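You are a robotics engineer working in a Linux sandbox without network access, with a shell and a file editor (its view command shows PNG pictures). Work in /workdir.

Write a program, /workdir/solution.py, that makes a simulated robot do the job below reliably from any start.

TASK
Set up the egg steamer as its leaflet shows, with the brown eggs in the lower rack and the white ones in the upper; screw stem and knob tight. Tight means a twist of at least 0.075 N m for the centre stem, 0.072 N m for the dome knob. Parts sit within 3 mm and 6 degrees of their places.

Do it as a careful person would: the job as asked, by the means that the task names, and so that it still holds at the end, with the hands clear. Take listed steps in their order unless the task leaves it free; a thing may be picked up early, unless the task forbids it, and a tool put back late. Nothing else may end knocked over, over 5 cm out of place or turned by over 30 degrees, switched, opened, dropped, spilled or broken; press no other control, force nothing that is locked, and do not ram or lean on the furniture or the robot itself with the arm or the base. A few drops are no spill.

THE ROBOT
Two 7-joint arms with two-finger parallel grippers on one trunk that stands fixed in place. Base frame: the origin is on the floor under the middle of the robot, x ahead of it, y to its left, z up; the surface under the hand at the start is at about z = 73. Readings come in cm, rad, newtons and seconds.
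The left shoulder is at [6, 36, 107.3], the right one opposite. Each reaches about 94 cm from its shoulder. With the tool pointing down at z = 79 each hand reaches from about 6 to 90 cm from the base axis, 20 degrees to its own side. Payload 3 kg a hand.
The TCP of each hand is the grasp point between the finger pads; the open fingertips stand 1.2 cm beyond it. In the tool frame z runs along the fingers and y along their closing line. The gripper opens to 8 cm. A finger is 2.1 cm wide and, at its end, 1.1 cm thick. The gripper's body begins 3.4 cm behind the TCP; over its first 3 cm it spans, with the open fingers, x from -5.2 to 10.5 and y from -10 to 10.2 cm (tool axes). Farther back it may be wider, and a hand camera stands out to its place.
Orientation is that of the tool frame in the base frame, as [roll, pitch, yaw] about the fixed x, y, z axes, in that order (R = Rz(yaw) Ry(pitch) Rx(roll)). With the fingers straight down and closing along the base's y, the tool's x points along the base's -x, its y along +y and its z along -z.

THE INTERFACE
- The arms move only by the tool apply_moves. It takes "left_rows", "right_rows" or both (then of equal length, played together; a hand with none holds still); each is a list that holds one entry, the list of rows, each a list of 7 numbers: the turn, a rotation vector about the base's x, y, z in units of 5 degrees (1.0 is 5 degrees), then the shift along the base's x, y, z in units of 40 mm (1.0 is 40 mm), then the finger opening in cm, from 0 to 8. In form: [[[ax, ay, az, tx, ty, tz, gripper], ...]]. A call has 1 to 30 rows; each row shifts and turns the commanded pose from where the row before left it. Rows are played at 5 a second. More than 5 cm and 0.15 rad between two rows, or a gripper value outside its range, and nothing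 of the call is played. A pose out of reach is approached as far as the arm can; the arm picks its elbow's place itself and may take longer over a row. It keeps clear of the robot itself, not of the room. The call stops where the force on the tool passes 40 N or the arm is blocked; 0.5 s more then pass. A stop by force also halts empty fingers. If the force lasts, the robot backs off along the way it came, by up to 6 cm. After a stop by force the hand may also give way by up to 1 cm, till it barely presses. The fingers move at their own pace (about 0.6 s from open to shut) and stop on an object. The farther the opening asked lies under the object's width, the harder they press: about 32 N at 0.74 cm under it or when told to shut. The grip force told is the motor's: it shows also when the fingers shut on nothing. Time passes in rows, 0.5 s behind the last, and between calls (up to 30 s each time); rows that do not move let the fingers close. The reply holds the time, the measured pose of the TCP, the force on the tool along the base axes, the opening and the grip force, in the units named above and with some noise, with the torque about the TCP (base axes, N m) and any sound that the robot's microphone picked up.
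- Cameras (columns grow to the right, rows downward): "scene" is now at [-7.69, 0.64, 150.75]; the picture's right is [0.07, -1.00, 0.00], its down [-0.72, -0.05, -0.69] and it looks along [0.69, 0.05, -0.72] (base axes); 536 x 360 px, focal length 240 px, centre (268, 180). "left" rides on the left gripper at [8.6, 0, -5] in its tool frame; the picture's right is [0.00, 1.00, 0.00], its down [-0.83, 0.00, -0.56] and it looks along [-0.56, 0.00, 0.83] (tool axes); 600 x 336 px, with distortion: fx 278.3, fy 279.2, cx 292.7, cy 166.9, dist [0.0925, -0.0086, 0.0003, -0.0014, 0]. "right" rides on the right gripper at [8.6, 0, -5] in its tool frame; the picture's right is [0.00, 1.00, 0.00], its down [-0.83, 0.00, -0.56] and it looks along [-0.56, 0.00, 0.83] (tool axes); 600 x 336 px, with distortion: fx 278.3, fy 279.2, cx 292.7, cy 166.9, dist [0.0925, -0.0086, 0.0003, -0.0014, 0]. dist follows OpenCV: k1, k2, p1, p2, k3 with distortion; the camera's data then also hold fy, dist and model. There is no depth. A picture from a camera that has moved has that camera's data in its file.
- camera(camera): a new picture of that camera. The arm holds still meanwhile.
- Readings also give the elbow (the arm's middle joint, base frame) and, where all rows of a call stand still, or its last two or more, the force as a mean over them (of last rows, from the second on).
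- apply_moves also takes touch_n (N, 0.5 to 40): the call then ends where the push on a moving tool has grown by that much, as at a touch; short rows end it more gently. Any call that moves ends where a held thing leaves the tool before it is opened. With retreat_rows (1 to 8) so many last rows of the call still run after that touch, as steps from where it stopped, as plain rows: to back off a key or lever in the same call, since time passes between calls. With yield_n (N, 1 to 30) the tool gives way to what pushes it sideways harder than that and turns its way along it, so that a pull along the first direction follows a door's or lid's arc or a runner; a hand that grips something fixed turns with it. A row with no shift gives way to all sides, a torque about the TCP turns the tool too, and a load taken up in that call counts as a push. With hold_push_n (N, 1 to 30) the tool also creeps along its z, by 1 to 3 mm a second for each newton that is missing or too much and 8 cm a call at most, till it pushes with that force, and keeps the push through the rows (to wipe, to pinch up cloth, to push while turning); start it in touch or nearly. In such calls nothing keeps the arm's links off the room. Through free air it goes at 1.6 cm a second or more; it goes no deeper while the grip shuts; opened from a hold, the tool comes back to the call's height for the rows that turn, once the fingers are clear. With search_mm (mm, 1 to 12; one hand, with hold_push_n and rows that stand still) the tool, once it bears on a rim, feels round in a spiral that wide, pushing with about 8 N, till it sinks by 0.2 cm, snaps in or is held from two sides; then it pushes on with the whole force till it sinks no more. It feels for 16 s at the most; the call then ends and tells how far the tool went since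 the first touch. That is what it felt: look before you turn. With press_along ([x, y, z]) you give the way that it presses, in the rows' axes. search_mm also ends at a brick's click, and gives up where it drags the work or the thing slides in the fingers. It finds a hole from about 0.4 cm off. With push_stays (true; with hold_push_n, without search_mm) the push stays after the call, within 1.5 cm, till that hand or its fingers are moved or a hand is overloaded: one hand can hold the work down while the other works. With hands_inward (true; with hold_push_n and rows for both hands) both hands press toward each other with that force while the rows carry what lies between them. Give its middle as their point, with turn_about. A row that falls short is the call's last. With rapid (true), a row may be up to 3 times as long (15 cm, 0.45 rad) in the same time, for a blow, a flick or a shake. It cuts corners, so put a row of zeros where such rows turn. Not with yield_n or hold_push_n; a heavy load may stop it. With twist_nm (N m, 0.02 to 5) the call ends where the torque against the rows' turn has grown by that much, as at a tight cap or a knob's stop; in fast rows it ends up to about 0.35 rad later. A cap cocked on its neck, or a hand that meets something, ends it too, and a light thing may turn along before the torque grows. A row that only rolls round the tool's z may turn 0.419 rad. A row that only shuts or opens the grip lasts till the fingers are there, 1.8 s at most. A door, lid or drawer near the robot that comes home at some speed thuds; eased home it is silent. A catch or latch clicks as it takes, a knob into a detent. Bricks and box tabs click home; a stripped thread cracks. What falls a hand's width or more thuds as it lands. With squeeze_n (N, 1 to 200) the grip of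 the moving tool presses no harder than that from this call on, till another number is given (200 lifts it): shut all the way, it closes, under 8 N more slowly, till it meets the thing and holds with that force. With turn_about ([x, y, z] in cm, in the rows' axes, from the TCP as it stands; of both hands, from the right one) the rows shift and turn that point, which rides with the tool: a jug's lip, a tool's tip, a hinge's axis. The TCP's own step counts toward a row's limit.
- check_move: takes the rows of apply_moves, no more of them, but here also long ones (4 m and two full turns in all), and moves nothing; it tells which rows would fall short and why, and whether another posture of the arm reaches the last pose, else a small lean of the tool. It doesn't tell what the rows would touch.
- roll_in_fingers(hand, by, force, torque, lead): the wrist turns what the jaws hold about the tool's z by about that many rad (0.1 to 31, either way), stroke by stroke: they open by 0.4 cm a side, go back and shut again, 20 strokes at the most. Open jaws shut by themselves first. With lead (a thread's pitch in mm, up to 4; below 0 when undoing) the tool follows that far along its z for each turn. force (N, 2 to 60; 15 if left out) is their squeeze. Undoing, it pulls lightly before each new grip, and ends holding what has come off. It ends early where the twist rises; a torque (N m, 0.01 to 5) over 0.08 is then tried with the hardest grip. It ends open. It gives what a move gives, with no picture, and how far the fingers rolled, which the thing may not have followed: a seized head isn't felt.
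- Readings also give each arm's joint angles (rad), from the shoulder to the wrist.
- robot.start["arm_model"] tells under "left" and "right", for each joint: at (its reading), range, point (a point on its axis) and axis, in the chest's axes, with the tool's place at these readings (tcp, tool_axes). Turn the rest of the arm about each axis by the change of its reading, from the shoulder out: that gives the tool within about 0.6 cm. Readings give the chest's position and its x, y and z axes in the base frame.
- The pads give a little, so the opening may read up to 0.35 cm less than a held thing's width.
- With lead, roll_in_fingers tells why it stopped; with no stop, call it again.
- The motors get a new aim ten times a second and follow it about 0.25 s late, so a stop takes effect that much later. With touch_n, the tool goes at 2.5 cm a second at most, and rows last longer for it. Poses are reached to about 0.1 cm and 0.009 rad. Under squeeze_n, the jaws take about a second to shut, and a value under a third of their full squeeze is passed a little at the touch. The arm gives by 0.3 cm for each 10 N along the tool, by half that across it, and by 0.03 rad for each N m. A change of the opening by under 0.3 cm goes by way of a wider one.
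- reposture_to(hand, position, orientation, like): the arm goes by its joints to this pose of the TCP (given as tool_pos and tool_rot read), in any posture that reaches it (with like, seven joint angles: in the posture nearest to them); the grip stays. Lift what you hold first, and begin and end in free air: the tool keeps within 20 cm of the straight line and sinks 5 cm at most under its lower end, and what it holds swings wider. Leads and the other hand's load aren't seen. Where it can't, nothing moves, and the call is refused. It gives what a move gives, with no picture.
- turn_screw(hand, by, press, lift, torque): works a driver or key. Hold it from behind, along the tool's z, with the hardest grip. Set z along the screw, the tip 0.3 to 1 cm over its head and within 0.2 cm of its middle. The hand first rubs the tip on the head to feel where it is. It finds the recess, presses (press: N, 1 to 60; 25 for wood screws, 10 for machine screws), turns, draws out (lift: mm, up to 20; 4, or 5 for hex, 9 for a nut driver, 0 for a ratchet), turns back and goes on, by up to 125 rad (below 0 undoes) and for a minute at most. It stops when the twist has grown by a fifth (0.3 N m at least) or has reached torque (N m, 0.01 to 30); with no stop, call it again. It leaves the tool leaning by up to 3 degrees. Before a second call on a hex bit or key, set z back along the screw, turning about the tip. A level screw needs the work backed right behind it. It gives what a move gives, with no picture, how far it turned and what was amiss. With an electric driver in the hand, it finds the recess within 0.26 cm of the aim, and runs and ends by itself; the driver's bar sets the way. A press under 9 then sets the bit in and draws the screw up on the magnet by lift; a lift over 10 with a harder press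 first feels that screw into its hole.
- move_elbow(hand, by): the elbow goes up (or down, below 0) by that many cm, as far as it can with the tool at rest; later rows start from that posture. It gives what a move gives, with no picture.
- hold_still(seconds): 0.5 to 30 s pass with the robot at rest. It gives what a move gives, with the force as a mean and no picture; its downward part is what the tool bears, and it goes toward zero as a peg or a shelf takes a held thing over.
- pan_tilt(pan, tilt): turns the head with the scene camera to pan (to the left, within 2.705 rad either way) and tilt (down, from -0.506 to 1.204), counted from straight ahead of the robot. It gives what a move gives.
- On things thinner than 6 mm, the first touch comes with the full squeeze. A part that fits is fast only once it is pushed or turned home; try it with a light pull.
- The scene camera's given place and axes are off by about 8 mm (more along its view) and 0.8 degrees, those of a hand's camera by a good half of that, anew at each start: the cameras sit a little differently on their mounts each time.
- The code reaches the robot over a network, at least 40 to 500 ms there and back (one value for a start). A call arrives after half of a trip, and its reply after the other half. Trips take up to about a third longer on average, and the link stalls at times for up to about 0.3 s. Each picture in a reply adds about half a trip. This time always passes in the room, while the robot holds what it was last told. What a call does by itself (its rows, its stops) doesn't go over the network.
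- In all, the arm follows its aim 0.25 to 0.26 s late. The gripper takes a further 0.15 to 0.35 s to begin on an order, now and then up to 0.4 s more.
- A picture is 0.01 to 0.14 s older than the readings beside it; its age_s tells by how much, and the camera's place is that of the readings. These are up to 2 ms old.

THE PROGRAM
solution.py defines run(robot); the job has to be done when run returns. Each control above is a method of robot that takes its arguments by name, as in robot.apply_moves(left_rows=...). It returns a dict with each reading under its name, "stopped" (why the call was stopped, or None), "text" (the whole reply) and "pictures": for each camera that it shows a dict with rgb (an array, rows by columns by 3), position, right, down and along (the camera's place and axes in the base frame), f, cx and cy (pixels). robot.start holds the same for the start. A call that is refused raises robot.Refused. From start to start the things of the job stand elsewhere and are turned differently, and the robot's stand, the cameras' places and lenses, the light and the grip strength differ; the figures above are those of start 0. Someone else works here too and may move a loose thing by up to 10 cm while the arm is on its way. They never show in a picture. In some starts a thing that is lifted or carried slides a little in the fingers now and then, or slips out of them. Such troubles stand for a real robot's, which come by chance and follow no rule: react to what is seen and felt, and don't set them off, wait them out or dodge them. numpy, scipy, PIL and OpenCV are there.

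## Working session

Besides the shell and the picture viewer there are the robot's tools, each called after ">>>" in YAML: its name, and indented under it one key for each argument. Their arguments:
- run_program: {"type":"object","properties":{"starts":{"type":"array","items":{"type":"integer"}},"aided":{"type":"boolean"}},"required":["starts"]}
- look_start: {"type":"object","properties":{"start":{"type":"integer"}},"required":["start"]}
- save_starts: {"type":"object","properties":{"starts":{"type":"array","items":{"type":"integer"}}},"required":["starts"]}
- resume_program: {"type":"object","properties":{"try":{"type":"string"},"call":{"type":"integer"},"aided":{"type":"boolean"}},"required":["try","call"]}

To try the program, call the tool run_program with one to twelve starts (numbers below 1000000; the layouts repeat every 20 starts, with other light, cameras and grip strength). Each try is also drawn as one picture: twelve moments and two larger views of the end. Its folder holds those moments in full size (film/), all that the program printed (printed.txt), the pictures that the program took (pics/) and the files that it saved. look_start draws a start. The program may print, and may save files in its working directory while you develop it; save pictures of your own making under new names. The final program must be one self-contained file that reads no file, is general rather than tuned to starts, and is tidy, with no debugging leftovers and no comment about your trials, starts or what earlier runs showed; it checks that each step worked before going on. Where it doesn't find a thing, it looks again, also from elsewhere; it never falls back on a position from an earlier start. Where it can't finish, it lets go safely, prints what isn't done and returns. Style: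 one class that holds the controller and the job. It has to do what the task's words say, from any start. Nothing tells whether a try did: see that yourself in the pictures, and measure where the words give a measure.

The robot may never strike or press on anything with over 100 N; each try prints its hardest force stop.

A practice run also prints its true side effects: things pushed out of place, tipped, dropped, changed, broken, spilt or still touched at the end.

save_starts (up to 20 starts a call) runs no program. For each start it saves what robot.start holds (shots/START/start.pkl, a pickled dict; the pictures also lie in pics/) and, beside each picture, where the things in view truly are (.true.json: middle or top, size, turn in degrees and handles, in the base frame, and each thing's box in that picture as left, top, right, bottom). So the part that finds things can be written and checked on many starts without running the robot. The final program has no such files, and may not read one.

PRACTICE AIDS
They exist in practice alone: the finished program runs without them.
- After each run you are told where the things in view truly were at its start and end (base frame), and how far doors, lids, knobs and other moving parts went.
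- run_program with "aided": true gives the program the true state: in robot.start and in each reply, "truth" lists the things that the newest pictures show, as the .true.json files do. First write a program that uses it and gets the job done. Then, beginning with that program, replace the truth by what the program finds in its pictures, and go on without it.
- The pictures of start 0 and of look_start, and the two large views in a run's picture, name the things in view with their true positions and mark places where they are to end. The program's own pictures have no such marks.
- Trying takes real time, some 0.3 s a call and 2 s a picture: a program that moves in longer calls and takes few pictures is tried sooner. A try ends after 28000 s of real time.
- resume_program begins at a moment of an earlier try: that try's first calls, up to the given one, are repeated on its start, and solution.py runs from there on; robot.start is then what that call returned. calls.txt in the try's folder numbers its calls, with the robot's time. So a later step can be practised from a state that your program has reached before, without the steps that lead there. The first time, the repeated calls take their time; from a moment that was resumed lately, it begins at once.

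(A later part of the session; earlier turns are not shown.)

>>> run_program:
  starts: [28,27,2,29]
  aided: true

```text
start 28: the program ran to its end; ended at 212 s after 120 calls; force stops 0; side effects: none; picture: runs/034_start28/film.png
truly, at the start (base frame, cm): steamer base middle [69.0, 4.5, 77.0], turned -90.0 degrees; egg rack middle [72.4, -28.3, 77.4], turned -90.0 degrees; brown egg middle [53.5, -8.9, 77.4], turned -90.0 degrees; brown egg middle [60.5, -8.9, 77.4], turned -90.0 degrees; brown egg middle [67.5, -8.9, 77.4], turned -90.0 degrees; brown egg middle [74.5, -8.9, 77.4], turned -90.0 degrees; egg rack middle [55.6, -28.3, 77.4], turned -90.0 degrees; white egg middle [53.5, -15.7, 77.4], turned -90.0 degrees; white egg middle [60.5, -15.7, 77.4], turned -90.0 degrees; white egg middle [67.5, -15.7, 77.4], turned -90.0 degrees; white egg middle [74.5, -15.7, 77.4], turned -90.0 degrees; riser ring middle [72.6, 36.0, 77.7], turned -90.0 degrees; steamer dome middle [55.4, 36.0, 78.3], turned -90.0 degrees; centre stem middle [70.0, 19.5, 82.5], turned -90.0 degrees; dome knob middle [59.0, 19.5, 75.2], turned -90.0 degrees; stem holder middle [70.0, 19.5, 75.6], turned -90.0 degrees
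truly, at the end (base frame, cm): steamer base middle [69.0, 4.5, 77.0], turned -89.0 degrees; egg rack middle [72.4, -28.3, 77.4], turned -90.0 degrees; brown egg middle [53.5, -8.9, 77.4], turned -90.0 degrees; brown egg middle [60.5, -8.9, 77.4], turned -90.0 degrees; brown egg middle [67.5, -8.9, 77.4], turned -90.0 degrees; brown egg middle [74.5, -8.9, 77.4], turned -90.0 degrees; egg rack middle [55.6, -28.3, 77.4], turned -90.0 degrees; white egg middle [53.5, -15.7, 77.4], turned -90.0 degrees; white egg middle [60.5, -15.7, 77.4], turned -90.0 degrees; white egg middle [67.5, -15.7, 77.4], turned -90.0 degrees; white egg middle [74.5, -15.7, 77.4], turned -90.0 degrees; riser ring middle [72.6, 36.0, 77.7], turned -90.0 degrees; steamer dome middle [55.4, 36.0, 78.3], turned -90.0 degrees; centre stem middle [69.0, 4.5, 86.9], turned -81.0 degrees; dome knob middle [59.0, 19.5, 75.2], turned -90.0 degrees; mill top nut middle [75.0, -51.3, 73.8], turned -90.0 degrees
[69.08, 4.49, 92.4] yaw -30 F [-1.4, -0.6, 2.9] Mz -0.03 w 1.26 24.6
[40 v17 t83] press 0.0 0 h 5.09 p [68.98, 4.58, 92.45] yaw 78 F [0.6, -0.2, 2.7] Mz -0.04 w 1.29 23.6
[42 v17 t89] first 0.0 0 h 4.99 p [68.95, 4.49, 92.35] yaw -219 F [-4.5, 1.3, 5.5] Mz -0.02 w 1.3 13.8
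[44 v17 t94] pull 4.988 0 h 4.99 p [68.91, 4.5, 92.35] yaw -219 F [-0.4, -0.8, -1.0] Mz 0.02 w 1.26 24.0
   W err[0.1, 0.1, 0.1] T(tilt 0 yaw 67 foot 79.1) err[0.1, 0.1, 0.1] T(tilt 0 yaw 1 foot 74.2)
[52 v18 t107] stroke 244.097 False  p [69.01, 4.56, 92.3] yaw -224 F [-5.5, 2.3, 6.6] Mz -0.01 w 1.3 10.1
   W err[0.0, 0.1, 0.2] T(tilt 0 yaw 183 foot 79.1) err[0.1, 0.1, 0.0] T(tilt 0 yaw 1 foot 74.2)
[59 v19 t120] stroke 240.316 False  p [69.0, 4.59, 92.21] yaw -223 F [-4.0, 2.0, 7.0] Mz -0.02 w 1.3 8.3
   W err[0.0, 0.1, 0.1] T(tilt 0 yaw -57 foot 79.0) err[0.1, 0.1, 0.0] T(tilt 0 yaw 1 foot 74.2)
[67 v20 t134] stroke 240.774 False  p [69.03, 4.56, 92.12] yaw -224 F [-4.5, 0.8, 6.9] Mz -0.01 w 1.34 9.7
   W err[0.0, 0.1, 0.1] T(tilt 1 yaw 63 foot 78.9) err[0.1, 0.1, 0.0] T(tilt 0 yaw 1 foot 74.2)
[75 v21 t149] stroke 240.717 False  p [68.99, 4.5, 92.03] yaw -224 F [-3.5, 1.8, 6.7] Mz -0.03 w 1.34 8.9
   W err[0.1, 0.1, 0.2] T(tilt 0 yaw 182 foot 78.9) err[0.1, 0.1, 0.1] T(tilt 0 yaw 1 foot 74.2)
[82 v22 t161] stroke 240.602 True  p [69.01, 4.51, 92.02] yaw -158 F [0.1, -0.6, -1.1] Mz 0.01 w 1.33 9.7
BEFORE err[0.1, 0.1, 0.1] T(tilt 0 yaw 31 foot 78.8) err[0.1, 0.1, 0.1] T(tilt 0 yaw 1 foot 74.2)
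   W err[0.1, 0.1, 0.1] T(tilt 0 yaw 31 foot 78.8) err[0.1, 0.1, 0.1] T(tilt 0 yaw 1 foot 74.2)
[94 v24 t175] twist -0.012 0  p [69.17, 4.54, 92.06] yaw 22 F [0.6, -0.7, -0.1] Mz -0.02 w 1.26 23.6
[95 v24 t180] home 0.2 False  p [69.23, 4.49, 92.02] yaw -5 F [-1.7, -0.3, 5.3] Mz 0.12 w 1.26 23.8
   W err[0.1, 0.1, 0.1] T(tilt 0 yaw 11 foot 78.8) err[0.1, 0.1, 0.1] T(tilt 0 yaw 1 foot 74.2)
[106 v25 t193] twist -0.01 0  p [69.09, 4.54, 92.03] yaw 22 F [0.2, -0.8, -0.3] Mz 0.0 w 1.27 28.0
[107 v25 t194] home 0.095 True  p [69.1, 4.53, 92.04] yaw 21 F [0.2, -0.3, 0.7] Mz -0.02 w 1.26 28.1
AFTER err[0.1, 0.1, 0.1] T(tilt 0 yaw 9 foot 78.8) err[0.1, 0.1, 0.1] T(tilt 0 yaw 1 foot 74.2)
[115 v28 t201] inspect stem True [-0.1, 0.06, 0.19] tilt 0.1 yaw 0 sh 0.87/210 err[-0.0, 0.1, 0.2] T(tilt 0 yaw 9 foot 78.8) | base [69.1, 4.51, 74.28] err[0.1, 0.0, 0.1] T(tilt 0 yaw 1 foot 74.2)
=== stem done at call 115 t 201.2 cpu 36 q [0.4, 0.6, 0.1, 1.5, -0.1, 1.1, -0.0] [0.1, 0.1, 0.3, 2.2, 0.5, 0.6, -1.2]
END 2

start 27: the program ran to its end; ended at 418 s after 259 calls; force stops 0; side effects: none; picture: runs/034_start27/film.png
truly, at the start (base frame, cm): steamer base middle [69.0, 4.5, 77.0], turned -90.0 degrees; egg rack middle [72.4, -28.3, 77.4], turned -90.0 degrees; brown egg middle [53.5, -8.9, 77.4], turned -90.0 degrees; brown egg middle [60.5, -8.9, 77.4], turned -90.0 degrees; brown egg middle [67.5, -8.9, 77.4], turned -90.0 degrees; brown egg middle [74.5, -8.9, 77.4], turned -90.0 degrees; egg rack middle [55.6, -28.3, 77.4], turned -90.0 degrees; white egg middle [53.5, -15.7, 77.4], turned -90.0 degrees; white egg middle [60.5, -15.7, 77.4], turned -90.0 degrees; white egg middle [67.5, -15.7, 77.4], turned -90.0 degrees; white egg middle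 [74.5, -15.7, 77.4], turned -90.0 degrees; riser ring middle [72.6, 36.0, 77.7], turned -90.0 degrees; steamer dome middle [55.4, 36.0, 78.3], turned -90.0 degrees; centre stem middle [70.0, 19.5, 82.5], turned -90.0 degrees; dome knob middle [59.0, 19.5, 75.2], turned -90.0 degrees; pulp egg holder middle [64.0, -12.3, 75.1], turned -90.0 degrees
truly, at the end (base frame, cm): steamer base middle [69.0, 4.5, 77.0], turned -90.0 degrees; egg rack middle [72.4, -28.3, 77.4], turned -90.0 degrees; brown egg middle [53.5, -8.9, 77.4], turned -90.0 degrees; brown egg middle [60.5, -8.9, 77.4], turned -90.0 degrees; brown egg middle [67.5, -8.9, 77.4], turned -90.0 degrees; brown egg middle [74.5, -8.9, 77.4], turned -90.0 degrees; egg rack middle [55.6, -28.3, 77.4], turned -90.0 degrees; white egg middle [53.5, -15.7, 77.4], turned -90.0 degrees; white egg middle [60.5, -15.7, 77.4], turned -90.0 degrees; white egg middle [67.5, -15.7, 77.4], turned -90.0 degrees; white egg middle [74.5, -15.7, 77.4], turned -90.0 degrees; riser ring middle [72.6, 36.0, 77.7], turned -90.0 degrees; steamer dome middle [55.4, 36.0, 78.3], turned -90.0 degrees; centre stem middle [69.0, 4.5, 86.9], turned -90.0 degrees; dome knob middle [59.0, 19.5, 75.2], turned -90.0 degrees; mill top nut middle [75.0, -51.3, 73.8], turned -90.0 degrees
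ilt 0.0 yaw 0 sh 1.00/15 err[-0.0, -0.0, -0.0] T(tilt 0 yaw 0 foot 74.6)
[184 v36 t308] there white d [-0.08, 0.06, 0.07] tilt 0.0 yaw -0 sh 0.97/69 err[-0.0, 0.0, -0.0] T(tilt 0 yaw 0 foot 74.6)
[184 v36 t308] there white d [-0.07, 0.07, 0.1] tilt 0.0 yaw -0 sh 0.99/78 err[-0.0, 0.0, -0.0] T(tilt 0 yaw 0 foot 74.6)
[184 v36 t308] there knob d [0.08, -0.03, 0.02] tilt 0.0 yaw -0 sh 1.00/36 err[-0.1, 0.0, -0.0] T(tilt 0 yaw 0 foot 74.2)
[186 v37 t314] there stem d [-0.14, 0.08, -0.02] tilt 0.2 yaw 0 sh 0.88/124 err[-0.1, 0.1, 0.1] T(tilt 0 yaw 72 foot 79.0)
   W err[-0.1, 0.1, 0.1] T(tilt 0 yaw 72 foot 79.0) err[-0.1, 0.0, 0.1] T(tilt 0 yaw 0 foot 74.2)
[195 v38 t328] stroke 254.812 False  p [68.98, 4.56, 92.13] yaw -225 F [-2.4, 0.4, 5.7] Mz -0.02 w 1.31 9.7
   W err[-0.1, 0.1, 0.2] T(tilt 0 yaw 181 foot 79.0) err[-0.1, 0.0, 0.1] T(tilt 0 yaw 0 foot 74.2)
[203 v39 t341] stroke 240.717 False  p [68.98, 4.5, 92.1] yaw -225 F [-2.4, 2.0, 6.8] Mz -0.02 w 1.3 12.6
   W err[-0.1, 0.1, 0.2] T(tilt 0 yaw -58 foot 78.9) err[-0.1, 0.0, 0.1] T(tilt 0 yaw 0 foot 74.2)
[211 v40 t353] stroke 240.201 False  p [69.01, 4.5, 91.86] yaw -225 F [-2.5, 2.0, 5.9] Mz 0.01 w 1.33 9.9
   W err[-0.1, 0.1, 0.1] T(tilt 0 yaw 62 foot 78.8) err[-0.1, 0.0, 0.1] T(tilt 0 yaw 0 foot 74.2)
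[219 v41 t364] stroke 240.201 True  p [69.0, 4.57, 91.93] yaw -60 F [-1.1, 1.1, -0.3] Mz 0.0 w 1.35 9.0
BEFORE err[-0.1, 0.1, 0.1] T(tilt 0 yaw 14 foot 78.8) err[-0.1, 0.0, 0.1] T(tilt 0 yaw 0 foot 74.2)
   W err[-0.1, 0.1, 0.1] T(tilt 0 yaw 14 foot 78.8) err[-0.1, 0.0, 0.1] T(tilt 0 yaw 0 foot 74.2)
[231 v43 t376] twist -0.003 0  p [68.97, 4.5, 91.97] yaw 61 F [0.4, 0.1, 0.6] Mz -0.04 w 1.3 25.2
[232 v43 t383] home 0.2 False  p [68.98, 4.48, 91.91] yaw 33 F [-1.5, 1.5, 6.8] Mz 0.07 w 1.31 25.7
   W err[-0.1, 0.1, 0.1] T(tilt 0 yaw 0 foot 78.8) err[-0.1, 0.0, 0.1] T(tilt 0 yaw 0 foot 74.2)
[245 v44 t396] twist 0.003 0  p [68.98, 4.56, 92.09] yaw 61 F [2.3, -1.3, 0.0] Mz -0.01 w 1.31 28.4
[246 v44 t400] home 0.095 True  p [68.97, 4.52, 92.04] yaw 46 F [0.1, 0.5, -0.2] Mz -0.08 w 1.26 27.6
AFTER err[-0.1, 0.1, 0.1] T(tilt 0 yaw 0 foot 78.8) err[-0.1, 0.0, 0.1] T(tilt 0 yaw 0 foot 74.2)
[254 v47 t409] inspect stem True [0.03, 0.01, -0.04] tilt 0.3 yaw -0 sh 0.83/212 err[-0.0, 0.0, -0.1] T(tilt 0 yaw 0 foot 78.8) | base [68.94, 4.52, 74.23] err[-0.1, 0.0, 0.1] T(tilt 0 yaw 0 foot 74.2)
=== stem done at call 254 t 408.6 cpu 41 q [0.3, 0.6, 0.1, 1.5, -0.1, 1.1, -0.0] [0.2, 0.1, 0.2, 2.2, 0.5, 0.6, -1.2]
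END 2

start 2: the program ran to its end; ended at 420 s after 254 calls; force stops 0; side effects: none; picture: runs/034_start2/film.png
truly, at the start (base frame, cm): steamer base middle [69.0, 4.5, 77.0], turned -90.0 degrees; egg rack middle [72.4, -28.3, 77.4], turned -90.0 degrees; brown egg middle [53.5, -8.9, 77.4], turned -90.0 degrees; brown egg middle [60.5, -8.9, 77.4], turned -90.0 degrees; brown egg middle [67.5, -8.9, 77.4], turned -90.0 degrees; brown egg middle [74.5, -8.9, 77.4], turned -90.0 degrees; egg rack middle [55.6, -28.3, 77.4], turned -90.0 degrees; white egg middle [53.5, -15.7, 77.4], turned -90.0 degrees; white egg middle [60.5, -15.7, 77.4], turned -90.0 degrees; white egg middle [67.5, -15.7, 77.4], turned -90.0 degrees; white egg middle [74.5, -15.7, 77.4], turned -90.0 degrees; riser ring middle [72.6, 36.0, 77.7], turned -90.0 degrees; steamer dome middle [55.4, 36.0, 78.3], turned -90.0 degrees; centre stem middle [70.0, 19.5, 82.5], turned -90.0 degrees; dome knob middle [59.0, 19.5, 75.2], turned -90.0 degrees; pulp egg holder middle [64.0, -12.3, 75.1], turned -90.0 degrees
truly, at the end (base frame, cm): steamer base middle [69.1, 4.5, 77.0], turned -90.0 degrees; egg rack middle [72.4, -28.3, 77.4], turned -90.0 degrees; brown egg middle [53.5, -8.9, 77.4], turned -90.0 degrees; brown egg middle [60.5, -8.9, 77.4], turned -90.0 degrees; brown egg middle [67.5, -8.9, 77.4], turned -90.0 degrees; brown egg middle [74.5, -8.9, 77.4], turned -90.0 degrees; egg rack middle [55.6, -28.3, 77.4], turned -90.0 degrees; white egg middle [53.5, -15.7, 77.4], turned -90.0 degrees; white egg middle [60.5, -15.7, 77.4], turned -90.0 degrees; white egg middle [67.5, -15.7, 77.4], turned -90.0 degrees; white egg middle [74.5, -15.7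, 77.4], turned -90.0 degrees; riser ring middle [72.6, 36.0, 77.7], turned -90.0 degrees; steamer dome middle [55.4, 36.0, 78.3], turned -90.0 degrees; centre stem middle [69.1, 4.5, 86.9], turned -90.0 degrees; dome knob middle [59.0, 19.5, 75.2], turned -90.0 degrees; mill top nut middle [75.0, -51.3, 73.8], turned -90.0 degrees
] tilt 0.0 yaw 0 sh 0.89/54 err[-0.1, 0.0, 0.0] T(tilt 0 yaw 0 foot 74.6)
[180 v36 t311] there white d [0.03, 0.07, 0.04] tilt 0.0 yaw -0 sh 0.90/73 err[-0.1, 0.0, 0.0] T(tilt 0 yaw 0 foot 74.6)
[180 v36 t311] there white d [0.05, 0.06, 0.05] tilt 0.0 yaw -0 sh 0.93/70 err[-0.0, 0.0, 0.0] T(tilt 0 yaw 0 foot 74.6)
[180 v36 t311] there knob d [0.1, -0.07, 0.06] tilt 0.0 yaw -0 sh 0.97/36 err[-0.0, 0.0, 0.0] T(tilt 0 yaw 0 foot 74.2)
[182 v37 t317] there stem d [-0.14, 0.08, -0.02] tilt 0.1 yaw 0 sh 0.87/128 err[0.1, 0.0, 0.2] T(tilt 0 yaw 110 foot 79.0)
   W err[0.1, 0.0, 0.2] T(tilt 0 yaw 110 foot 79.0) err[0.1, 0.0, 0.1] T(tilt 0 yaw 0 foot 74.2)
[193 v38 t335] stroke 255.327 False  p [69.06, 4.52, 92.2] yaw -225 F [-4.1, 1.2, 7.4] Mz -0.01 w 1.33 10.8
   W err[-0.0, 0.0, 0.2] T(tilt 0 yaw 214 foot 79.0) err[-0.0, 0.0, 0.1] T(tilt 0 yaw 0 foot 74.2)
[200 v39 t346] stroke 240.488 False  p [69.06, 4.54, 92.13] yaw -225 F [-3.0, 0.3, 6.3] Mz -0.02 w 1.33 10.5
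   W err[-0.0, 0.0, 0.1] T(tilt 0 yaw -27 foot 78.9) err[-0.0, 0.0, 0.1] T(tilt 0 yaw 0 foot 74.2)
[208 v40 t359] stroke 239.8 False  p [69.01, 4.56, 92.04] yaw -224 F [-2.2, 1.5, 5.1] Mz -0.03 w 1.31 11.2
   W err[-0.0, 0.0, 0.2] T(tilt 0 yaw 93 foot 78.8) err[-0.0, 0.0, 0.1] T(tilt 0 yaw 0 foot 74.2)
[216 v41 t370] stroke 240.774 True  p [69.05, 4.56, 92.04] yaw -61 F [-1.4, 0.5, -0.3] Mz 0.01 w 1.28 11.9
BEFORE err[-0.0, 0.0, 0.1] T(tilt 0 yaw 12 foot 78.8) err[-0.0, 0.0, 0.1] T(tilt 0 yaw 0 foot 74.2)
   W err[-0.0, 0.0, 0.1] T(tilt 0 yaw 12 foot 78.8) err[-0.0, 0.0, 0.1] T(tilt 0 yaw 0 foot 74.2)
[227 v43 t381] twist 0.005 0  p [69.07, 4.53, 92.04] yaw 59 F [-0.7, 0.0, 0.2] Mz 0.01 w 1.26 27.1
[228 v43 t388] home 0.2 False  p [69.11, 4.52, 92.0] yaw 32 F [-1.9, 1.8, 6.5] Mz 0.11 w 1.29 27.6
   W err[-0.0, 0.0, 0.1] T(tilt 0 yaw 0 foot 78.8) err[-0.0, 0.0, 0.1] T(tilt 0 yaw 0 foot 74.2)
[240 v44 t401] twist 0.018 0  p [69.07, 4.53, 92.06] yaw 60 F [0.0, -0.1, -0.2] Mz 0.01 w 1.26 27.1
[241 v44 t402] home 0.095 True  p [69.08, 4.52, 92.06] yaw 59 F [-0.7, 1.1, 0.5] Mz -0.01 w 1.26 27.2
AFTER err[-0.0, 0.0, 0.1] T(tilt 0 yaw 0 foot 78.8) err[-0.0, 0.0, 0.1] T(tilt 0 yaw 0 foot 74.2)
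[249 v47 t410] inspect stem True [-0.08, 0.07, 0.03] tilt 0.1 yaw 0 sh 0.88/216 err[-0.1, 0.1, 0.0] T(tilt 0 yaw 0 foot 78.8) | base [69.12, 4.49, 74.25] err[0.0, -0.0, 0.1] T(tilt 0 yaw 0 foot 74.2)
=== stem done at call 249 t 410.2 cpu 40 q [0.4, 0.6, 0.1, 1.5, -0.1, 1.1, -0.0] [0.1, 0.1, 0.2, 2.2, 0.5, 0.6, -1.2]
END 2

start 29: the program ran to its end; ended at 488 s after 250 calls; force stops 0; side effects: none; picture: runs/034_start29/film.png
truly, at the start (base frame, cm): steamer base middle [69.0, 4.5, 77.0], turned -90.0 degrees; egg rack middle [72.4, -28.3, 77.4], turned -90.0 degrees; brown egg middle [53.5, -8.9, 77.4], turned -90.0 degrees; brown egg middle [60.5, -8.9, 77.4], turned -90.0 degrees; brown egg middle [67.5, -8.9, 77.4], turned -90.0 degrees; brown egg middle [74.5, -8.9, 77.4], turned -90.0 degrees; egg rack middle [55.6, -28.3, 77.4], turned -90.0 degrees; white egg middle [53.5, -15.7, 77.4], turned -90.0 degrees; white egg middle [60.5, -15.7, 77.4], turned -90.0 degrees; white egg middle [67.5, -15.7, 77.4], turned -90.0 degrees; white egg middle [74.5, -15.7, 77.4], turned -90.0 degrees; riser ring middle [72.6, 36.0, 77.7], turned -90.0 degrees; steamer dome middle [55.4, 36.0, 78.3], turned -90.0 degrees; centre stem middle [70.0, 19.5, 82.5], turned -90.0 degrees; dome knob middle [59.0, 19.5, 75.2], turned -90.0 degrees; pulp egg holder middle [64.0, -12.3, 75.1], turned -90.0 degrees
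truly, at the end (base frame, cm): steamer base middle [69.0, 4.5, 77.0], turned -90.0 degrees; egg rack middle [72.4, -28.3, 77.4], turned -90.0 degrees; brown egg middle [53.5, -8.9, 77.4], turned -90.0 degrees; brown egg middle [60.5, -8.9, 77.4], turned -90.0 degrees; brown egg middle [67.5, -8.9, 77.4], turned -90.0 degrees; brown egg middle [74.5, -8.9, 77.4], turned -90.0 degrees; egg rack middle [55.6, -28.3, 77.4], turned -90.0 degrees; white egg middle [53.5, -15.7, 77.4], turned -90.0 degrees; white egg middle [60.5, -15.7, 77.4], turned -90.0 degrees; white egg middle [67.5, -15.7, 77.4], turned -90.0 degrees; white egg middle [74.5, -15.7, 77.4], turned -90.0 degrees; riser ring middle [72.6, 36.0, 77.7], turned -90.0 degrees; steamer dome middle [55.4, 36.0, 78.3], turned -90.0 degrees; centre stem middle [69.0, 4.5, 86.9], turned -85.0 degrees; dome knob middle [59.0, 19.5, 75.2], turned -90.0 degrees; mill top nut middle [75.0, -51.3, 73.8], turned -90.0 degrees
96/125 err[-0.0, -0.0, 0.1] T(tilt 0 yaw 0 foot 74.6)
[184 v36 t368] there white d [-0.1, 0.03, 0.0] tilt 0.0 yaw 0 sh 0.88/8 err[-0.0, -0.1, 0.1] T(tilt 0 yaw 0 foot 74.6)
[184 v36 t368] there white d [0.0, 0.13, 0.08] tilt 0.0 yaw -0 sh 0.95/60 err[-0.0, -0.1, 0.1] T(tilt 0 yaw 0 foot 74.6)
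[184 v36 t368] there white d [-0.06, 0.15, 0.1] tilt 0.0 yaw -0 sh 0.91/75 err[0.0, -0.0, 0.1] T(tilt 0 yaw 0 foot 74.6)
[184 v36 t368] there white d [-0.04, 0.09, 0.06] tilt 0.0 yaw -0 sh 1.00/70 err[0.0, -0.0, 0.1] T(tilt 0 yaw 0 foot 74.6)
[184 v36 t368] there knob d [0.05, 0.03, 0.01] tilt 0.0 yaw -0 sh 1.00/25 err[-0.0, 0.0, 0.1] T(tilt 0 yaw 0 foot 74.2)
[186 v37 t374] there stem d [-0.05, 0.04, 0.03] tilt 0.1 yaw 0 sh 0.92/124 err[0.0, 0.0, 0.2] T(tilt 0 yaw -13 foot 79.0)
   W err[0.0, 0.0, 0.2] T(tilt 0 yaw -13 foot 79.0) err[0.0, 0.0, 0.2] T(tilt 0 yaw 0 foot 74.2)
[197 v38 t394] stroke 255.385 False  p [69.04, 4.5, 92.3] yaw -225 F [-2.3, -0.3, 6.8] Mz -0.03 w 1.3 11.7
   W err[0.0, 0.0, 0.2] T(tilt 0 yaw 93 foot 78.9) err[0.0, 0.0, 0.2] T(tilt 0 yaw 0 foot 74.2)
[205 v39 t410] stroke 240.488 False  p [69.01, 4.51, 92.09] yaw -225 F [-2.1, 0.4, 7.2] Mz -0.03 w 1.28 10.4
   W err[-0.1, 0.0, 0.3] T(tilt 0 yaw 212 foot 78.9) err[0.0, 0.0, 0.2] T(tilt 0 yaw 0 foot 74.2)
[212 v40 t423] stroke 239.972 True  p [69.01, 4.5, 92.06] yaw -182 F [0.2, 0.6, 0.2] Mz 0.06 w 1.31 11.1
BEFORE err[0.0, 0.0, 0.2] T(tilt 0 yaw 14 foot 78.8) err[0.0, 0.0, 0.2] T(tilt 0 yaw 0 foot 74.2)
   W err[0.0, 0.0, 0.2] T(tilt 0 yaw 14 foot 78.8) err[0.0, 0.0, 0.2] T(tilt 0 yaw 0 foot 74.2)
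[224 v42 t440] twist 0.005 0  p [69.03, 4.51, 92.23] yaw 58 F [0.8, -1.0, 0.3] Mz -0.02 w 1.29 23.6
[225 v42 t448] home 0.2 False  p [69.09, 4.51, 92.1] yaw 31 F [-1.5, 0.3, 8.8] Mz 0.03 w 1.26 24.2
   W err[0.0, 0.0, 0.2] T(tilt 0 yaw 5 foot 78.8) err[0.0, 0.0, 0.2] T(tilt 0 yaw 0 foot 74.2)
[236 v43 t462] twist -0.008 0  p [69.07, 4.58, 92.15] yaw 58 F [0.9, -0.6, -0.6] Mz -0.02 w 1.27 23.8
[237 v43 t466] home 0.095 True  p [69.11, 4.58, 92.1] yaw 48 F [0.2, -0.7, 0.4] Mz -0.03 w 1.27 24.4
AFTER err[0.0, 0.0, 0.2] T(tilt 0 yaw 5 foot 78.8) err[0.0, 0.0, 0.2] T(tilt 0 yaw 0 foot 74.2)
[245 v46 t476] inspect stem True [0.05, 0.0, -0.06] tilt 0.2 yaw -0 sh 0.90/208 err[0.1, 0.0, -0.0] T(tilt 0 yaw 5 foot 78.8) | base [69.02, 4.51, 74.3] err[0.0, 0.0, 0.1] T(tilt 0 yaw 0 foot 74.2)
=== stem done at call 245 t 476.2 cpu 40 q [0.3, 0.6, 0.2, 1.5, -0.1, 1.1, -0.0] [0.2, 0.1, 0.2, 2.2, 0.5, 0.6, -1.2]
END 2
```

```bash
cd /workdir && for r in 27 2; do grep -v "there" runs/034_start$r/printed.txt | cut -c1-170 | head -56; done
```

```text
=== survey done at call 18 t 13.5 cpu 33 q [0.4, 0.0, 0.0, 2.4, -0.1, 0.7, 1.0] [0.0, -0.1, 0.2, 2.5, 0.0, 0.7, -0.2]
[25 v13 t54] took 0.0 stem  p [70.08, 19.63, 87.61] yaw -30 F [-0.5, 0.1, 0.5] Mz -0.01 w 1.31 25.2
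[30 v15 t61] load stem d [-0.04, -0.11, -0.09] tilt 0.9 yaw -0 sh 0.91/175 err[0.1, -0.1, -0.1] T(tilt 0 yaw 0 foot 86.2) | base [68.94, 4.51, 74.2] 0.86
[33 v17 t63] load stem d [0.01, 0.07, 0.0] tilt 0.1 yaw -0 sh 0.93/171 err[0.1, -0.0, -0.1] T(tilt 1 yaw 0 foot 81.1) | base [68.97, 4.56, 74.2] 0.88
[37 v17 t70] lower 5.1 False h 5.12 p [69.05, 4.4, 92.53] yaw -30 F [0.2, 1.7, -1.2] Mz 0.02 w 1.31 25.8
[38 v17 t71] lower 4.4 True h 4.93 p [69.05, 4.46, 92.34] yaw -30 F [-0.6, 3.3, 1.2] Mz 0.0 w 1.31 25.8
[39 v17 t74] press 0.0 0 h 4.93 p [69.05, 4.5, 92.34] yaw -30 F [-0.5, 0.0, 3.2] Mz 0.02 w 1.31 25.3
[42 v17 t78] press 0.0 0 h 4.86 p [69.02, 4.57, 92.27] yaw 78 F [-1.8, -0.4, 4.5] Mz 0.04 w 1.31 25.4
[44 v17 t84] first 0.0 0 h 4.71 p [68.96, 4.55, 92.12] yaw -218 F [-1.0, 0.7, 8.1] Mz -0.03 w 1.32 14.0
[46 v17 t88] pull 4.708 0 h 4.71 p [68.95, 4.57, 92.12] yaw -218 F [0.1, -0.3, 0.2] Mz -0.01 w 1.29 25.3
   W err[-0.0, 0.1, -0.2] T(tilt 0 yaw 68 foot 79.1) err[-0.0, 0.1, 0.1] T(tilt 0 yaw 0 foot 74.2)
[54 v18 t101] stroke 244.899 False  p [69.04, 4.51, 91.75] yaw -223 F [-3.3, 1.1, 6.8] Mz -0.02 w 1.32 10.1
   W err[-0.0, 0.1, -0.2] T(tilt 0 yaw 183 foot 79.1) err[-0.0, 0.1, 0.1] T(tilt 0 yaw 0 foot 74.2)
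[62 v19 t113] stroke 240.889 False  p [68.99, 4.53, 91.77] yaw -223 F [-1.1, 1.0, 6.0] Mz 0.01 w 1.33 9.1
   W err[-0.0, 0.1, -0.2] T(tilt 0 yaw 183 foot 79.1) err[-0.0, 0.1, 0.1] T(tilt 0 yaw 0 foot 74.2)
[70 v20 t126] stroke 239.915 False  p [68.98, 4.57, 91.76] yaw -223 F [0.5, -2.1, 6.3] Mz -0.02 w 1.29 7.8
   W err[-0.0, 0.1, -0.2] T(tilt 0 yaw 182 foot 79.1) err[-0.0, 0.1, 0.1] T(tilt 0 yaw 0 foot 74.2)
[78 v21 t139] stroke 241.29 False  p [69.05, 4.46, 91.76] yaw -224 F [2.9, -0.1, 5.5] Mz -0.04 w 1.36 11.4
   W err[-0.0, 0.1, -0.2] T(tilt 0 yaw 167 foot 79.1) err[-0.0, 0.1, 0.1] T(tilt 0 yaw 0 foot 74.2)
[86 v22 t151] stroke 240.201 False  p [69.02, 4.53, 91.72] yaw -223 F [-0.5, -1.2, 7.8] Mz -0.03 w 1.34 10.4
   W err[-0.0, 0.1, -0.2] T(tilt 0 yaw 154 foot 79.1) err[-0.0, 0.1, 0.1] T(tilt 0 yaw 0 foot 74.2)
[94 v23 t164] stroke 240.316 False  p [69.0, 4.52, 91.78] yaw -223 F [-3.7, 3.7, 6.8] Mz -0.04 w 1.3 12.5
   W err[-0.1, 0.1, -0.2] T(tilt 0 yaw 150 foot 79.1) err[-0.0, 0.1, -0.0] T(tilt 0 yaw 0 foot 74.2)
[102 v24 t177] stroke 239.972 False  p [68.98, 4.53, 91.78] yaw -223 F [3.3, -3.6, 6.3] Mz -0.01 w 1.35 7.7
   W err[0.1, -0.0, -0.2] T(tilt 0 yaw 133 foot 79.1) err[-0.0, 0.1, -0.0] T(tilt 0 yaw 0 foot 74.2)
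[110 v25 t190] stroke 239.972 False  p [68.98, 4.6, 91.74] yaw -223 F [-3.9, -2.8, 5.8] Mz 0.04 w 1.33 11.9
   W err[-0.0, 0.1, -0.2] T(tilt 0 yaw 123 foot 79.0) err[-0.0, 0.1, 0.1] T(tilt 0 yaw 0 foot 74.2)
[118 v26 t202] stroke 240.602 False  p [68.99, 4.53, 91.73] yaw -223 F [2.1, -0.2, 6.0] Mz -0.04 w 1.34 9.8
   W err[-0.0, 0.1, -0.2] T(tilt 0 yaw 106 foot 79.0) err[-0.0, 0.1, 0.1] T(tilt 0 yaw 0 foot 74.2)
[126 v27 t215] stroke 239.685 False  p [69.01, 4.53, 91.75] yaw -224 F [1.0, -1.1, 6.9] Mz -0.01 w 1.35 10.7
   W err[-0.0, 0.1, -0.2] T(tilt 0 yaw 103 foot 79.0) err[-0.0, 0.1, 0.1] T(tilt 0 yaw 0 foot 74.2)
[134 v28 t227] stroke 240.774 False  p [68.95, 4.55, 91.74] yaw -224 F [-1.0, 0.6, 6.4] Mz -0.04 w 1.34 11.1
   W err[-0.0, 0.1, -0.2] T(tilt 0 yaw 95 foot 79.0) err[-0.0, 0.1, 0.1] T(tilt 0 yaw 0 foot 74.2)
[142 v29 t240] stroke 240.889 False  p [69.02, 4.49, 91.75] yaw -224 F [0.0, 1.5, 6.4] Mz 0.0 w 1.32 8.7
   W err[-0.0, 0.1, -0.2] T(tilt 0 yaw 90 foot 79.0) err[-0.0, 0.1, 0.1] T(tilt 0 yaw 0 foot 74.2)
[150 v30 t252] stroke 240.201 False  p [68.92, 4.47, 91.75] yaw -223 F [4.0, -1.2, 6.4] Mz 0.0 w 1.33 7.6
   W err[0.1, 0.1, -0.2] T(tilt 0 yaw 92 foot 79.1) err[-0.0, 0.1, -0.0] T(tilt 0 yaw 0 foot 74.2)
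[158 v31 t265] stroke 239.685 False  p [68.99, 4.58, 91.71] yaw -223 F [0.9, -2.2, 5.3] Mz 0.02 w 1.35 10.1
   W err[-0.0, 0.1, -0.2] T(tilt 0 yaw 91 foot 79.0) err[-0.0, 0.1, 0.1] T(tilt 0 yaw 0 foot 74.2)
[166 v32 t277] stroke 241.003 False  p [69.04, 4.48, 91.73] yaw -224 F [1.7, -1.5, 8.9] Mz -0.02 w 1.3 9.3
   W err[-0.0, 0.1, -0.2] T(tilt 0 yaw 72 foot 79.0) err[-0.0, 0.1, 0.1] T(tilt 0 yaw 0 foot 74.2)
[174 v33 t290] stroke 240.201 False  p [68.99, 4.48, 91.75] yaw -223 F [3.1, -3.7, 5.1] Mz 0.05 w 1.36 10.3
Setback at "screw the stem tight": the stem does not get tight
=== setback174 done at call 174 t 289.6 cpu 36 q [-0.1, 0.8, 0.7, 1.5, -0.6, 1.0, -3.1] [0.1, 0.1, 0.2, 2.2, 0.5, 0.6, -1.2]
[184 v36 t308] inspect stem True [-0.01, 0.02, 0.0] tilt 0.2 yaw 0 sh 0.90/314 err[-0.1, 0.1, 0.1] T(tilt 0 yaw 72 foot 79.0) | base [68.93, 4.52, 74.24] err[-0.1, 0.0, 0
   W err[-0.1, 0.1, 0.1] T(tilt 0 yaw 72 foot 79.0) err[-0.1, 0.0, 0.1] T(tilt 0 yaw 0 foot 74.2)
[195 v38 t328] stroke 254.812 False  p [68.98, 4.56, 92.13] yaw -225 F [-2.4, 0.4, 5.7] Mz -0.02 w 1.31 9.7
   W err[-0.1, 0.1, 0.2] T(tilt 0 yaw 181 foot 79.0) err[-0.1, 0.0, 0.1] T(tilt 0 yaw 0 foot 74.2)
[203 v39 t341] stroke 240.717 False  p [68.98, 4.5, 92.1] yaw -225 F [-2.4, 2.0, 6.8] Mz -0.02 w 1.3 12.6
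   W err[-0.1, 0.1, 0.2] T(tilt 0 yaw -58 foot 78.9) err[-0.1, 0.0, 0.1] T(tilt 0 yaw 0 foot 74.2)
[211 v40 t353] stroke 240.201 False  p [69.01, 4.5, 91.86] yaw -225 F [-2.5, 2.0, 5.9] Mz 0.01 w 1.33 9.9
   W err[-0.1, 0.1, 0.1] T(tilt 0 yaw 62 foot 78.8) err[-0.1, 0.0, 0.1] T(tilt 0 yaw 0 foot 74.2)
[219 v41 t364] stroke 240.201 True  p [69.0, 4.57, 91.93] yaw -60 F [-1.1, 1.1, -0.3] Mz 0.0 w 1.35 9.0
BEFORE err[-0.1, 0.1, 0.1] T(tilt 0 yaw 14 foot 78.8) err[-0.1, 0.0, 0.1] T(tilt 0 yaw 0 foot 74.2)
   W err[-0.1, 0.1, 0.1] T(tilt 0 yaw 14 foot 78.8) err[-0.1, 0.0, 0.1] T(tilt 0 yaw 0 foot 74.2)
[231 v43 t376] twist -0.003 0  p [68.97, 4.5, 91.97] yaw 61 F [0.4, 0.1, 0.6] Mz -0.04 w 1.3 25.2
=== survey done at call 18 t 14.1 cpu 33 q [0.4, 0.0, 0.0, 2.4, -0.1, 0.7, 1.0] [0.0, -0.1, 0.2, 2.5, 0.1, 0.7, -0.3]
[22 v13 t52] took 0.0 stem  p [69.95, 19.47, 87.57] yaw -30 F [0.4, 0.2, 0.5] Mz -0.01 w 1.33 23.1
[27 v15 t59] load stem d [0.1, 0.03, -0.22] tilt 0.8 yaw 0 sh 0.87/182 err[-0.0, 0.0, -0.1] T(tilt 0 yaw 0 foot 86.2) | base [69.07, 4.51, 74.23] 0.78
[30 v17 t61] load stem d [-0.07, 0.06, 0.0] tilt 0.1 yaw 0 sh 0.88/177 err[-0.1, 0.1, -0.1] T(tilt 1 yaw 0 foot 81.3) | base [69.05, 4.52, 74.23] 0.77
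[34 v17 t68] lower 5.1 False h 5.04 p [69.14, 4.44, 92.54] yaw -30 F [0.3, -0.7, 0.1] Mz 0.0 w 1.33 24.0
[35 v17 t70] lower 4.4 True h 4.84 p [69.08, 4.52, 92.34] yaw -30 F [-2.8, 1.4, 0.0] Mz 0.0 w 1.33 23.8
[36 v17 t72] press 0.0 0 h 4.82 p [69.0, 4.5, 92.32] yaw -31 F [0.2, 0.3, 3.7] Mz -0.06 w 1.33 23.5
[39 v17 t77] press 0.0 0 h 4.80 p [69.01, 4.49, 92.3] yaw 78 F [-1.5, 0.7, 3.3] Mz -0.02 w 1.32 22.9
[41 v17 t83] first 0.0 0 h 4.67 p [68.99, 4.52, 92.17] yaw -219 F [0.9, 0.7, 5.2] Mz 0.01 w 1.34 12.8
[43 v17 t88] pull 4.67 0 h 4.67 p [69.0, 4.53, 92.17] yaw -219 F [0.1, 0.2, -0.7] Mz 0.0 w 1.32 22.6
   W err[0.1, 0.0, -0.2] T(tilt 0 yaw 66 foot 79.1) err[0.1, 0.0, 0.1] T(tilt 0 yaw 0 foot 74.2)
[50 v18 t99] stroke 244.384 False  p [69.0, 4.56, 91.87] yaw -223 F [-4.0, 1.1, 5.0] Mz -0.01 w 1.32 11.9
   W err[0.1, 0.0, -0.2] T(tilt 0 yaw 183 foot 79.1) err[0.1, 0.0, 0.1] T(tilt 0 yaw 0 foot 74.2)
[58 v19 t112] stroke 241.691 False  p [69.03, 4.52, 91.79] yaw -224 F [-4.3, 1.7, 7.6] Mz -0.05 w 1.35 11.5
   W err[0.1, 0.0, -0.2] T(tilt 0 yaw 153 foot 79.0) err[0.1, 0.0, 0.1] T(tilt 0 yaw 0 foot 74.2)
[66 v20 t125] stroke 239.284 False  p [69.02, 4.54, 91.75] yaw -223 F [-0.3, -0.9, 5.9] Mz -0.04 w 1.35 10.8
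   W err[0.1, 0.0, -0.2] T(tilt 0 yaw 152 foot 79.0) err[0.1, 0.0, 0.1] T(tilt 0 yaw 0 foot 74.2)
[74 v21 t138] stroke 240.774 False  p [69.03, 4.5, 91.74] yaw -223 F [-3.4, 1.1, 5.3] Mz -0.03 w 1.33 10.9
   W err[0.1, 0.0, -0.2] T(tilt 0 yaw 146 foot 79.0) err[0.1, 0.0, 0.1] T(tilt 0 yaw 0 foot 74.2)
[82 v22 t151] stroke 240.602 False  p [69.02, 4.53, 91.75] yaw -224 F [-1.7, 0.3, 5.6] Mz -0.04 w 1.35 9.9
   W err[0.1, 0.0, -0.2] T(tilt 0 yaw 138 foot 79.0) err[0.1, 0.0, 0.1] T(tilt 0 yaw 0 foot 74.2)
[90 v23 t164] stroke 240.087 False  p [69.06, 4.57, 91.76] yaw -223 F [-3.6, 1.3, 8.2] Mz -0.02 w 1.34 10.2
   W err[-0.0, 0.0, -0.2] T(tilt 0 yaw 134 foot 79.1) err[0.1, 0.0, -0.0] T(tilt 0 yaw 0 foot 74.2)
[98 v24 t177] stroke 241.118 False  p [69.05, 4.5, 91.75] yaw -224 F [3.6, -0.9, 5.5] Mz -0.02 w 1.37 9.8
   W err[0.1, 0.0, -0.2] T(tilt 0 yaw 129 foot 79.0) err[0.1, 0.0, 0.1] T(tilt 0 yaw 0 foot 74.2)
[106 v25 t190] stroke 239.628 False  p [69.01, 4.56, 91.74] yaw -223 F [-1.1, -2.7, 5.0] Mz 0.0 w 1.34 10.2
   W err[0.1, 0.0, -0.2] T(tilt 0 yaw 122 foot 79.0) err[0.1, 0.0, 0.1] T(tilt 0 yaw 0 foot 74.2)
[114 v26 t202] stroke 240.488 False  p [69.01, 4.58, 91.73] yaw -223 F [0.4, -0.5, 5.3] Mz -0.01 w 1.3 11.0
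   W err[0.1, 0.0, -0.2] T(tilt 0 yaw 121 foot 79.0) err[0.1, 0.0, 0.1] T(tilt 0 yaw 0 foot 74.2)
[122 v27 t216] stroke 240.774 False  p [69.04, 4.52, 91.74] yaw -223 F [-1.3, 1.3, 5.5] Mz -0.02 w 1.32 11.0
   W err[0.1, 0.0, -0.2] T(tilt 0 yaw 119 foot 79.0) err[0.1, 0.0, 0.1] T(tilt 0 yaw 0 foot 74.2)
[130 v28 t228] stroke 239.972 False  p [69.07, 4.49, 91.75] yaw -223 F [-1.4, 0.0, 7.2] Mz -0.01 w 1.35 10.6
   W err[0.1, 0.0, -0.2] T(tilt 0 yaw 118 foot 79.0) err[0.1, 0.0, 0.1] T(tilt 0 yaw 0 foot 74.2)
[138 v29 t241] stroke 240.373 False  p [69.05, 4.51, 91.75] yaw -224 F [-1.2, -0.2, 6.6] Mz -0.01 w 1.33 10.7
   W err[0.1, 0.0, -0.2] T(tilt 0 yaw 119 foot 79.0) err[0.1, 0.0, 0.1] T(tilt 0 yaw 0 foot 74.2)
[146 v30 t254] stroke 240.201 False  p [69.06, 4.5, 91.73] yaw -224 F [-2.9, 1.4, 7.2] Mz -0.02 w 1.33 10.5
   W err[-0.0, 0.0, -0.2] T(tilt 0 yaw 116 foot 79.0) err[0.1, 0.0, 0.1] T(tilt 0 yaw 0 foot 74.2)
[154 v31 t267] stroke 239.8 False  p [69.06, 4.52, 91.74] yaw -223 F [0.1, -2.3, 5.1] Mz 0.02 w 1.34 11.2
   W err[0.1, 0.0, -0.2] T(tilt 0 yaw 116 foot 79.0) err[0.1, 0.0, 0.1] T(tilt 0 yaw 0 foot 74.2)
[162 v32 t280] stroke 240.602 False  p [69.07, 4.55, 91.74] yaw -223 F [-3.9, 1.4, 8.3] Mz 0.02 w 1.35 10.6
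   W err[-0.0, 0.0, -0.2] T(tilt 0 yaw 115 foot 79.0) err[0.1, 0.0, -0.0] T(tilt 0 yaw 0 foot 74.2)
[170 v33 t293] stroke 240.488 False  p [69.05, 4.51, 91.74] yaw -224 F [-1.0, -0.4, 6.9] Mz -0.01 w 1.34 10.1
Setback at "screw the stem tight": the stem does not get tight
=== setback170 done at call 170 t 292.8 cpu 35 q [-0.1, 0.8, 0.7, 1.5, -0.6, 1.0, -3.1] [0.1, 0.1, 0.3, 2.2, 0.5, 0.6, -1.2]
[180 v36 t311] inspect stem True [-0.02, 0.04, 0.0] tilt 0.1 yaw 0 sh 0.85/314 err[0.1, 0.0, 0.2] T(tilt 0 yaw 110 foot 79.0) | base [69.09, 4.5, 74.25] err[0.1, 0.0, 0.1
   W err[0.1, 0.0, 0.2] T(tilt 0 yaw 110 foot 79.0) err[0.1, 0.0, 0.1] T(tilt 0 yaw 0 foot 74.2)
[193 v38 t335] stroke 255.327 False  p [69.06, 4.52, 92.2] yaw -225 F [-4.1, 1.2, 7.4] Mz -0.01 w 1.33 10.8
   W err[-0.0, 0.0, 0.2] T(tilt 0 yaw 214 foot 79.0) err[-0.0, 0.0, 0.1] T(tilt 0 yaw 0 foot 74.2)
[200 v39 t346] stroke 240.488 False  p [69.06, 4.54, 92.13] yaw -225 F [-3.0, 0.3, 6.3] Mz -0.02 w 1.33 10.5
   W err[-0.0, 0.0, 0.1] T(tilt 0 yaw -27 foot 78.9) err[-0.0, 0.0, 0.1] T(tilt 0 yaw 0 foot 74.2)
[208 v40 t359] stroke 239.8 False  p [69.01, 4.56, 92.04] yaw -224 F [-2.2, 1.5, 5.1] Mz -0.03 w 1.31 11.2
   W err[-0.0, 0.0, 0.2] T(tilt 0 yaw 93 foot 78.8) err[-0.0, 0.0, 0.1] T(tilt 0 yaw 0 foot 74.2)
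[216 v41 t370] stroke 240.774 True  p [69.05, 4.56, 92.04] yaw -61 F [-1.4, 0.5, -0.3] Mz 0.01 w 1.28 11.9
BEFORE err[-0.0, 0.0, 0.1] T(tilt 0 yaw 12 foot 78.8) err[-0.0, 0.0, 0.1] T(tilt 0 yaw 0 foot 74.2)
   W err[-0.0, 0.0, 0.1] T(tilt 0 yaw 12 foot 78.8) err[-0.0, 0.0, 0.1] T(tilt 0 yaw 0 foot 74.2)
[227 v43 t381] twist 0.005 0  p [69.07, 4.53, 92.04] yaw 59 F [-0.7, 0.0, 0.2] Mz 0.01 w 1.26 27.1
```

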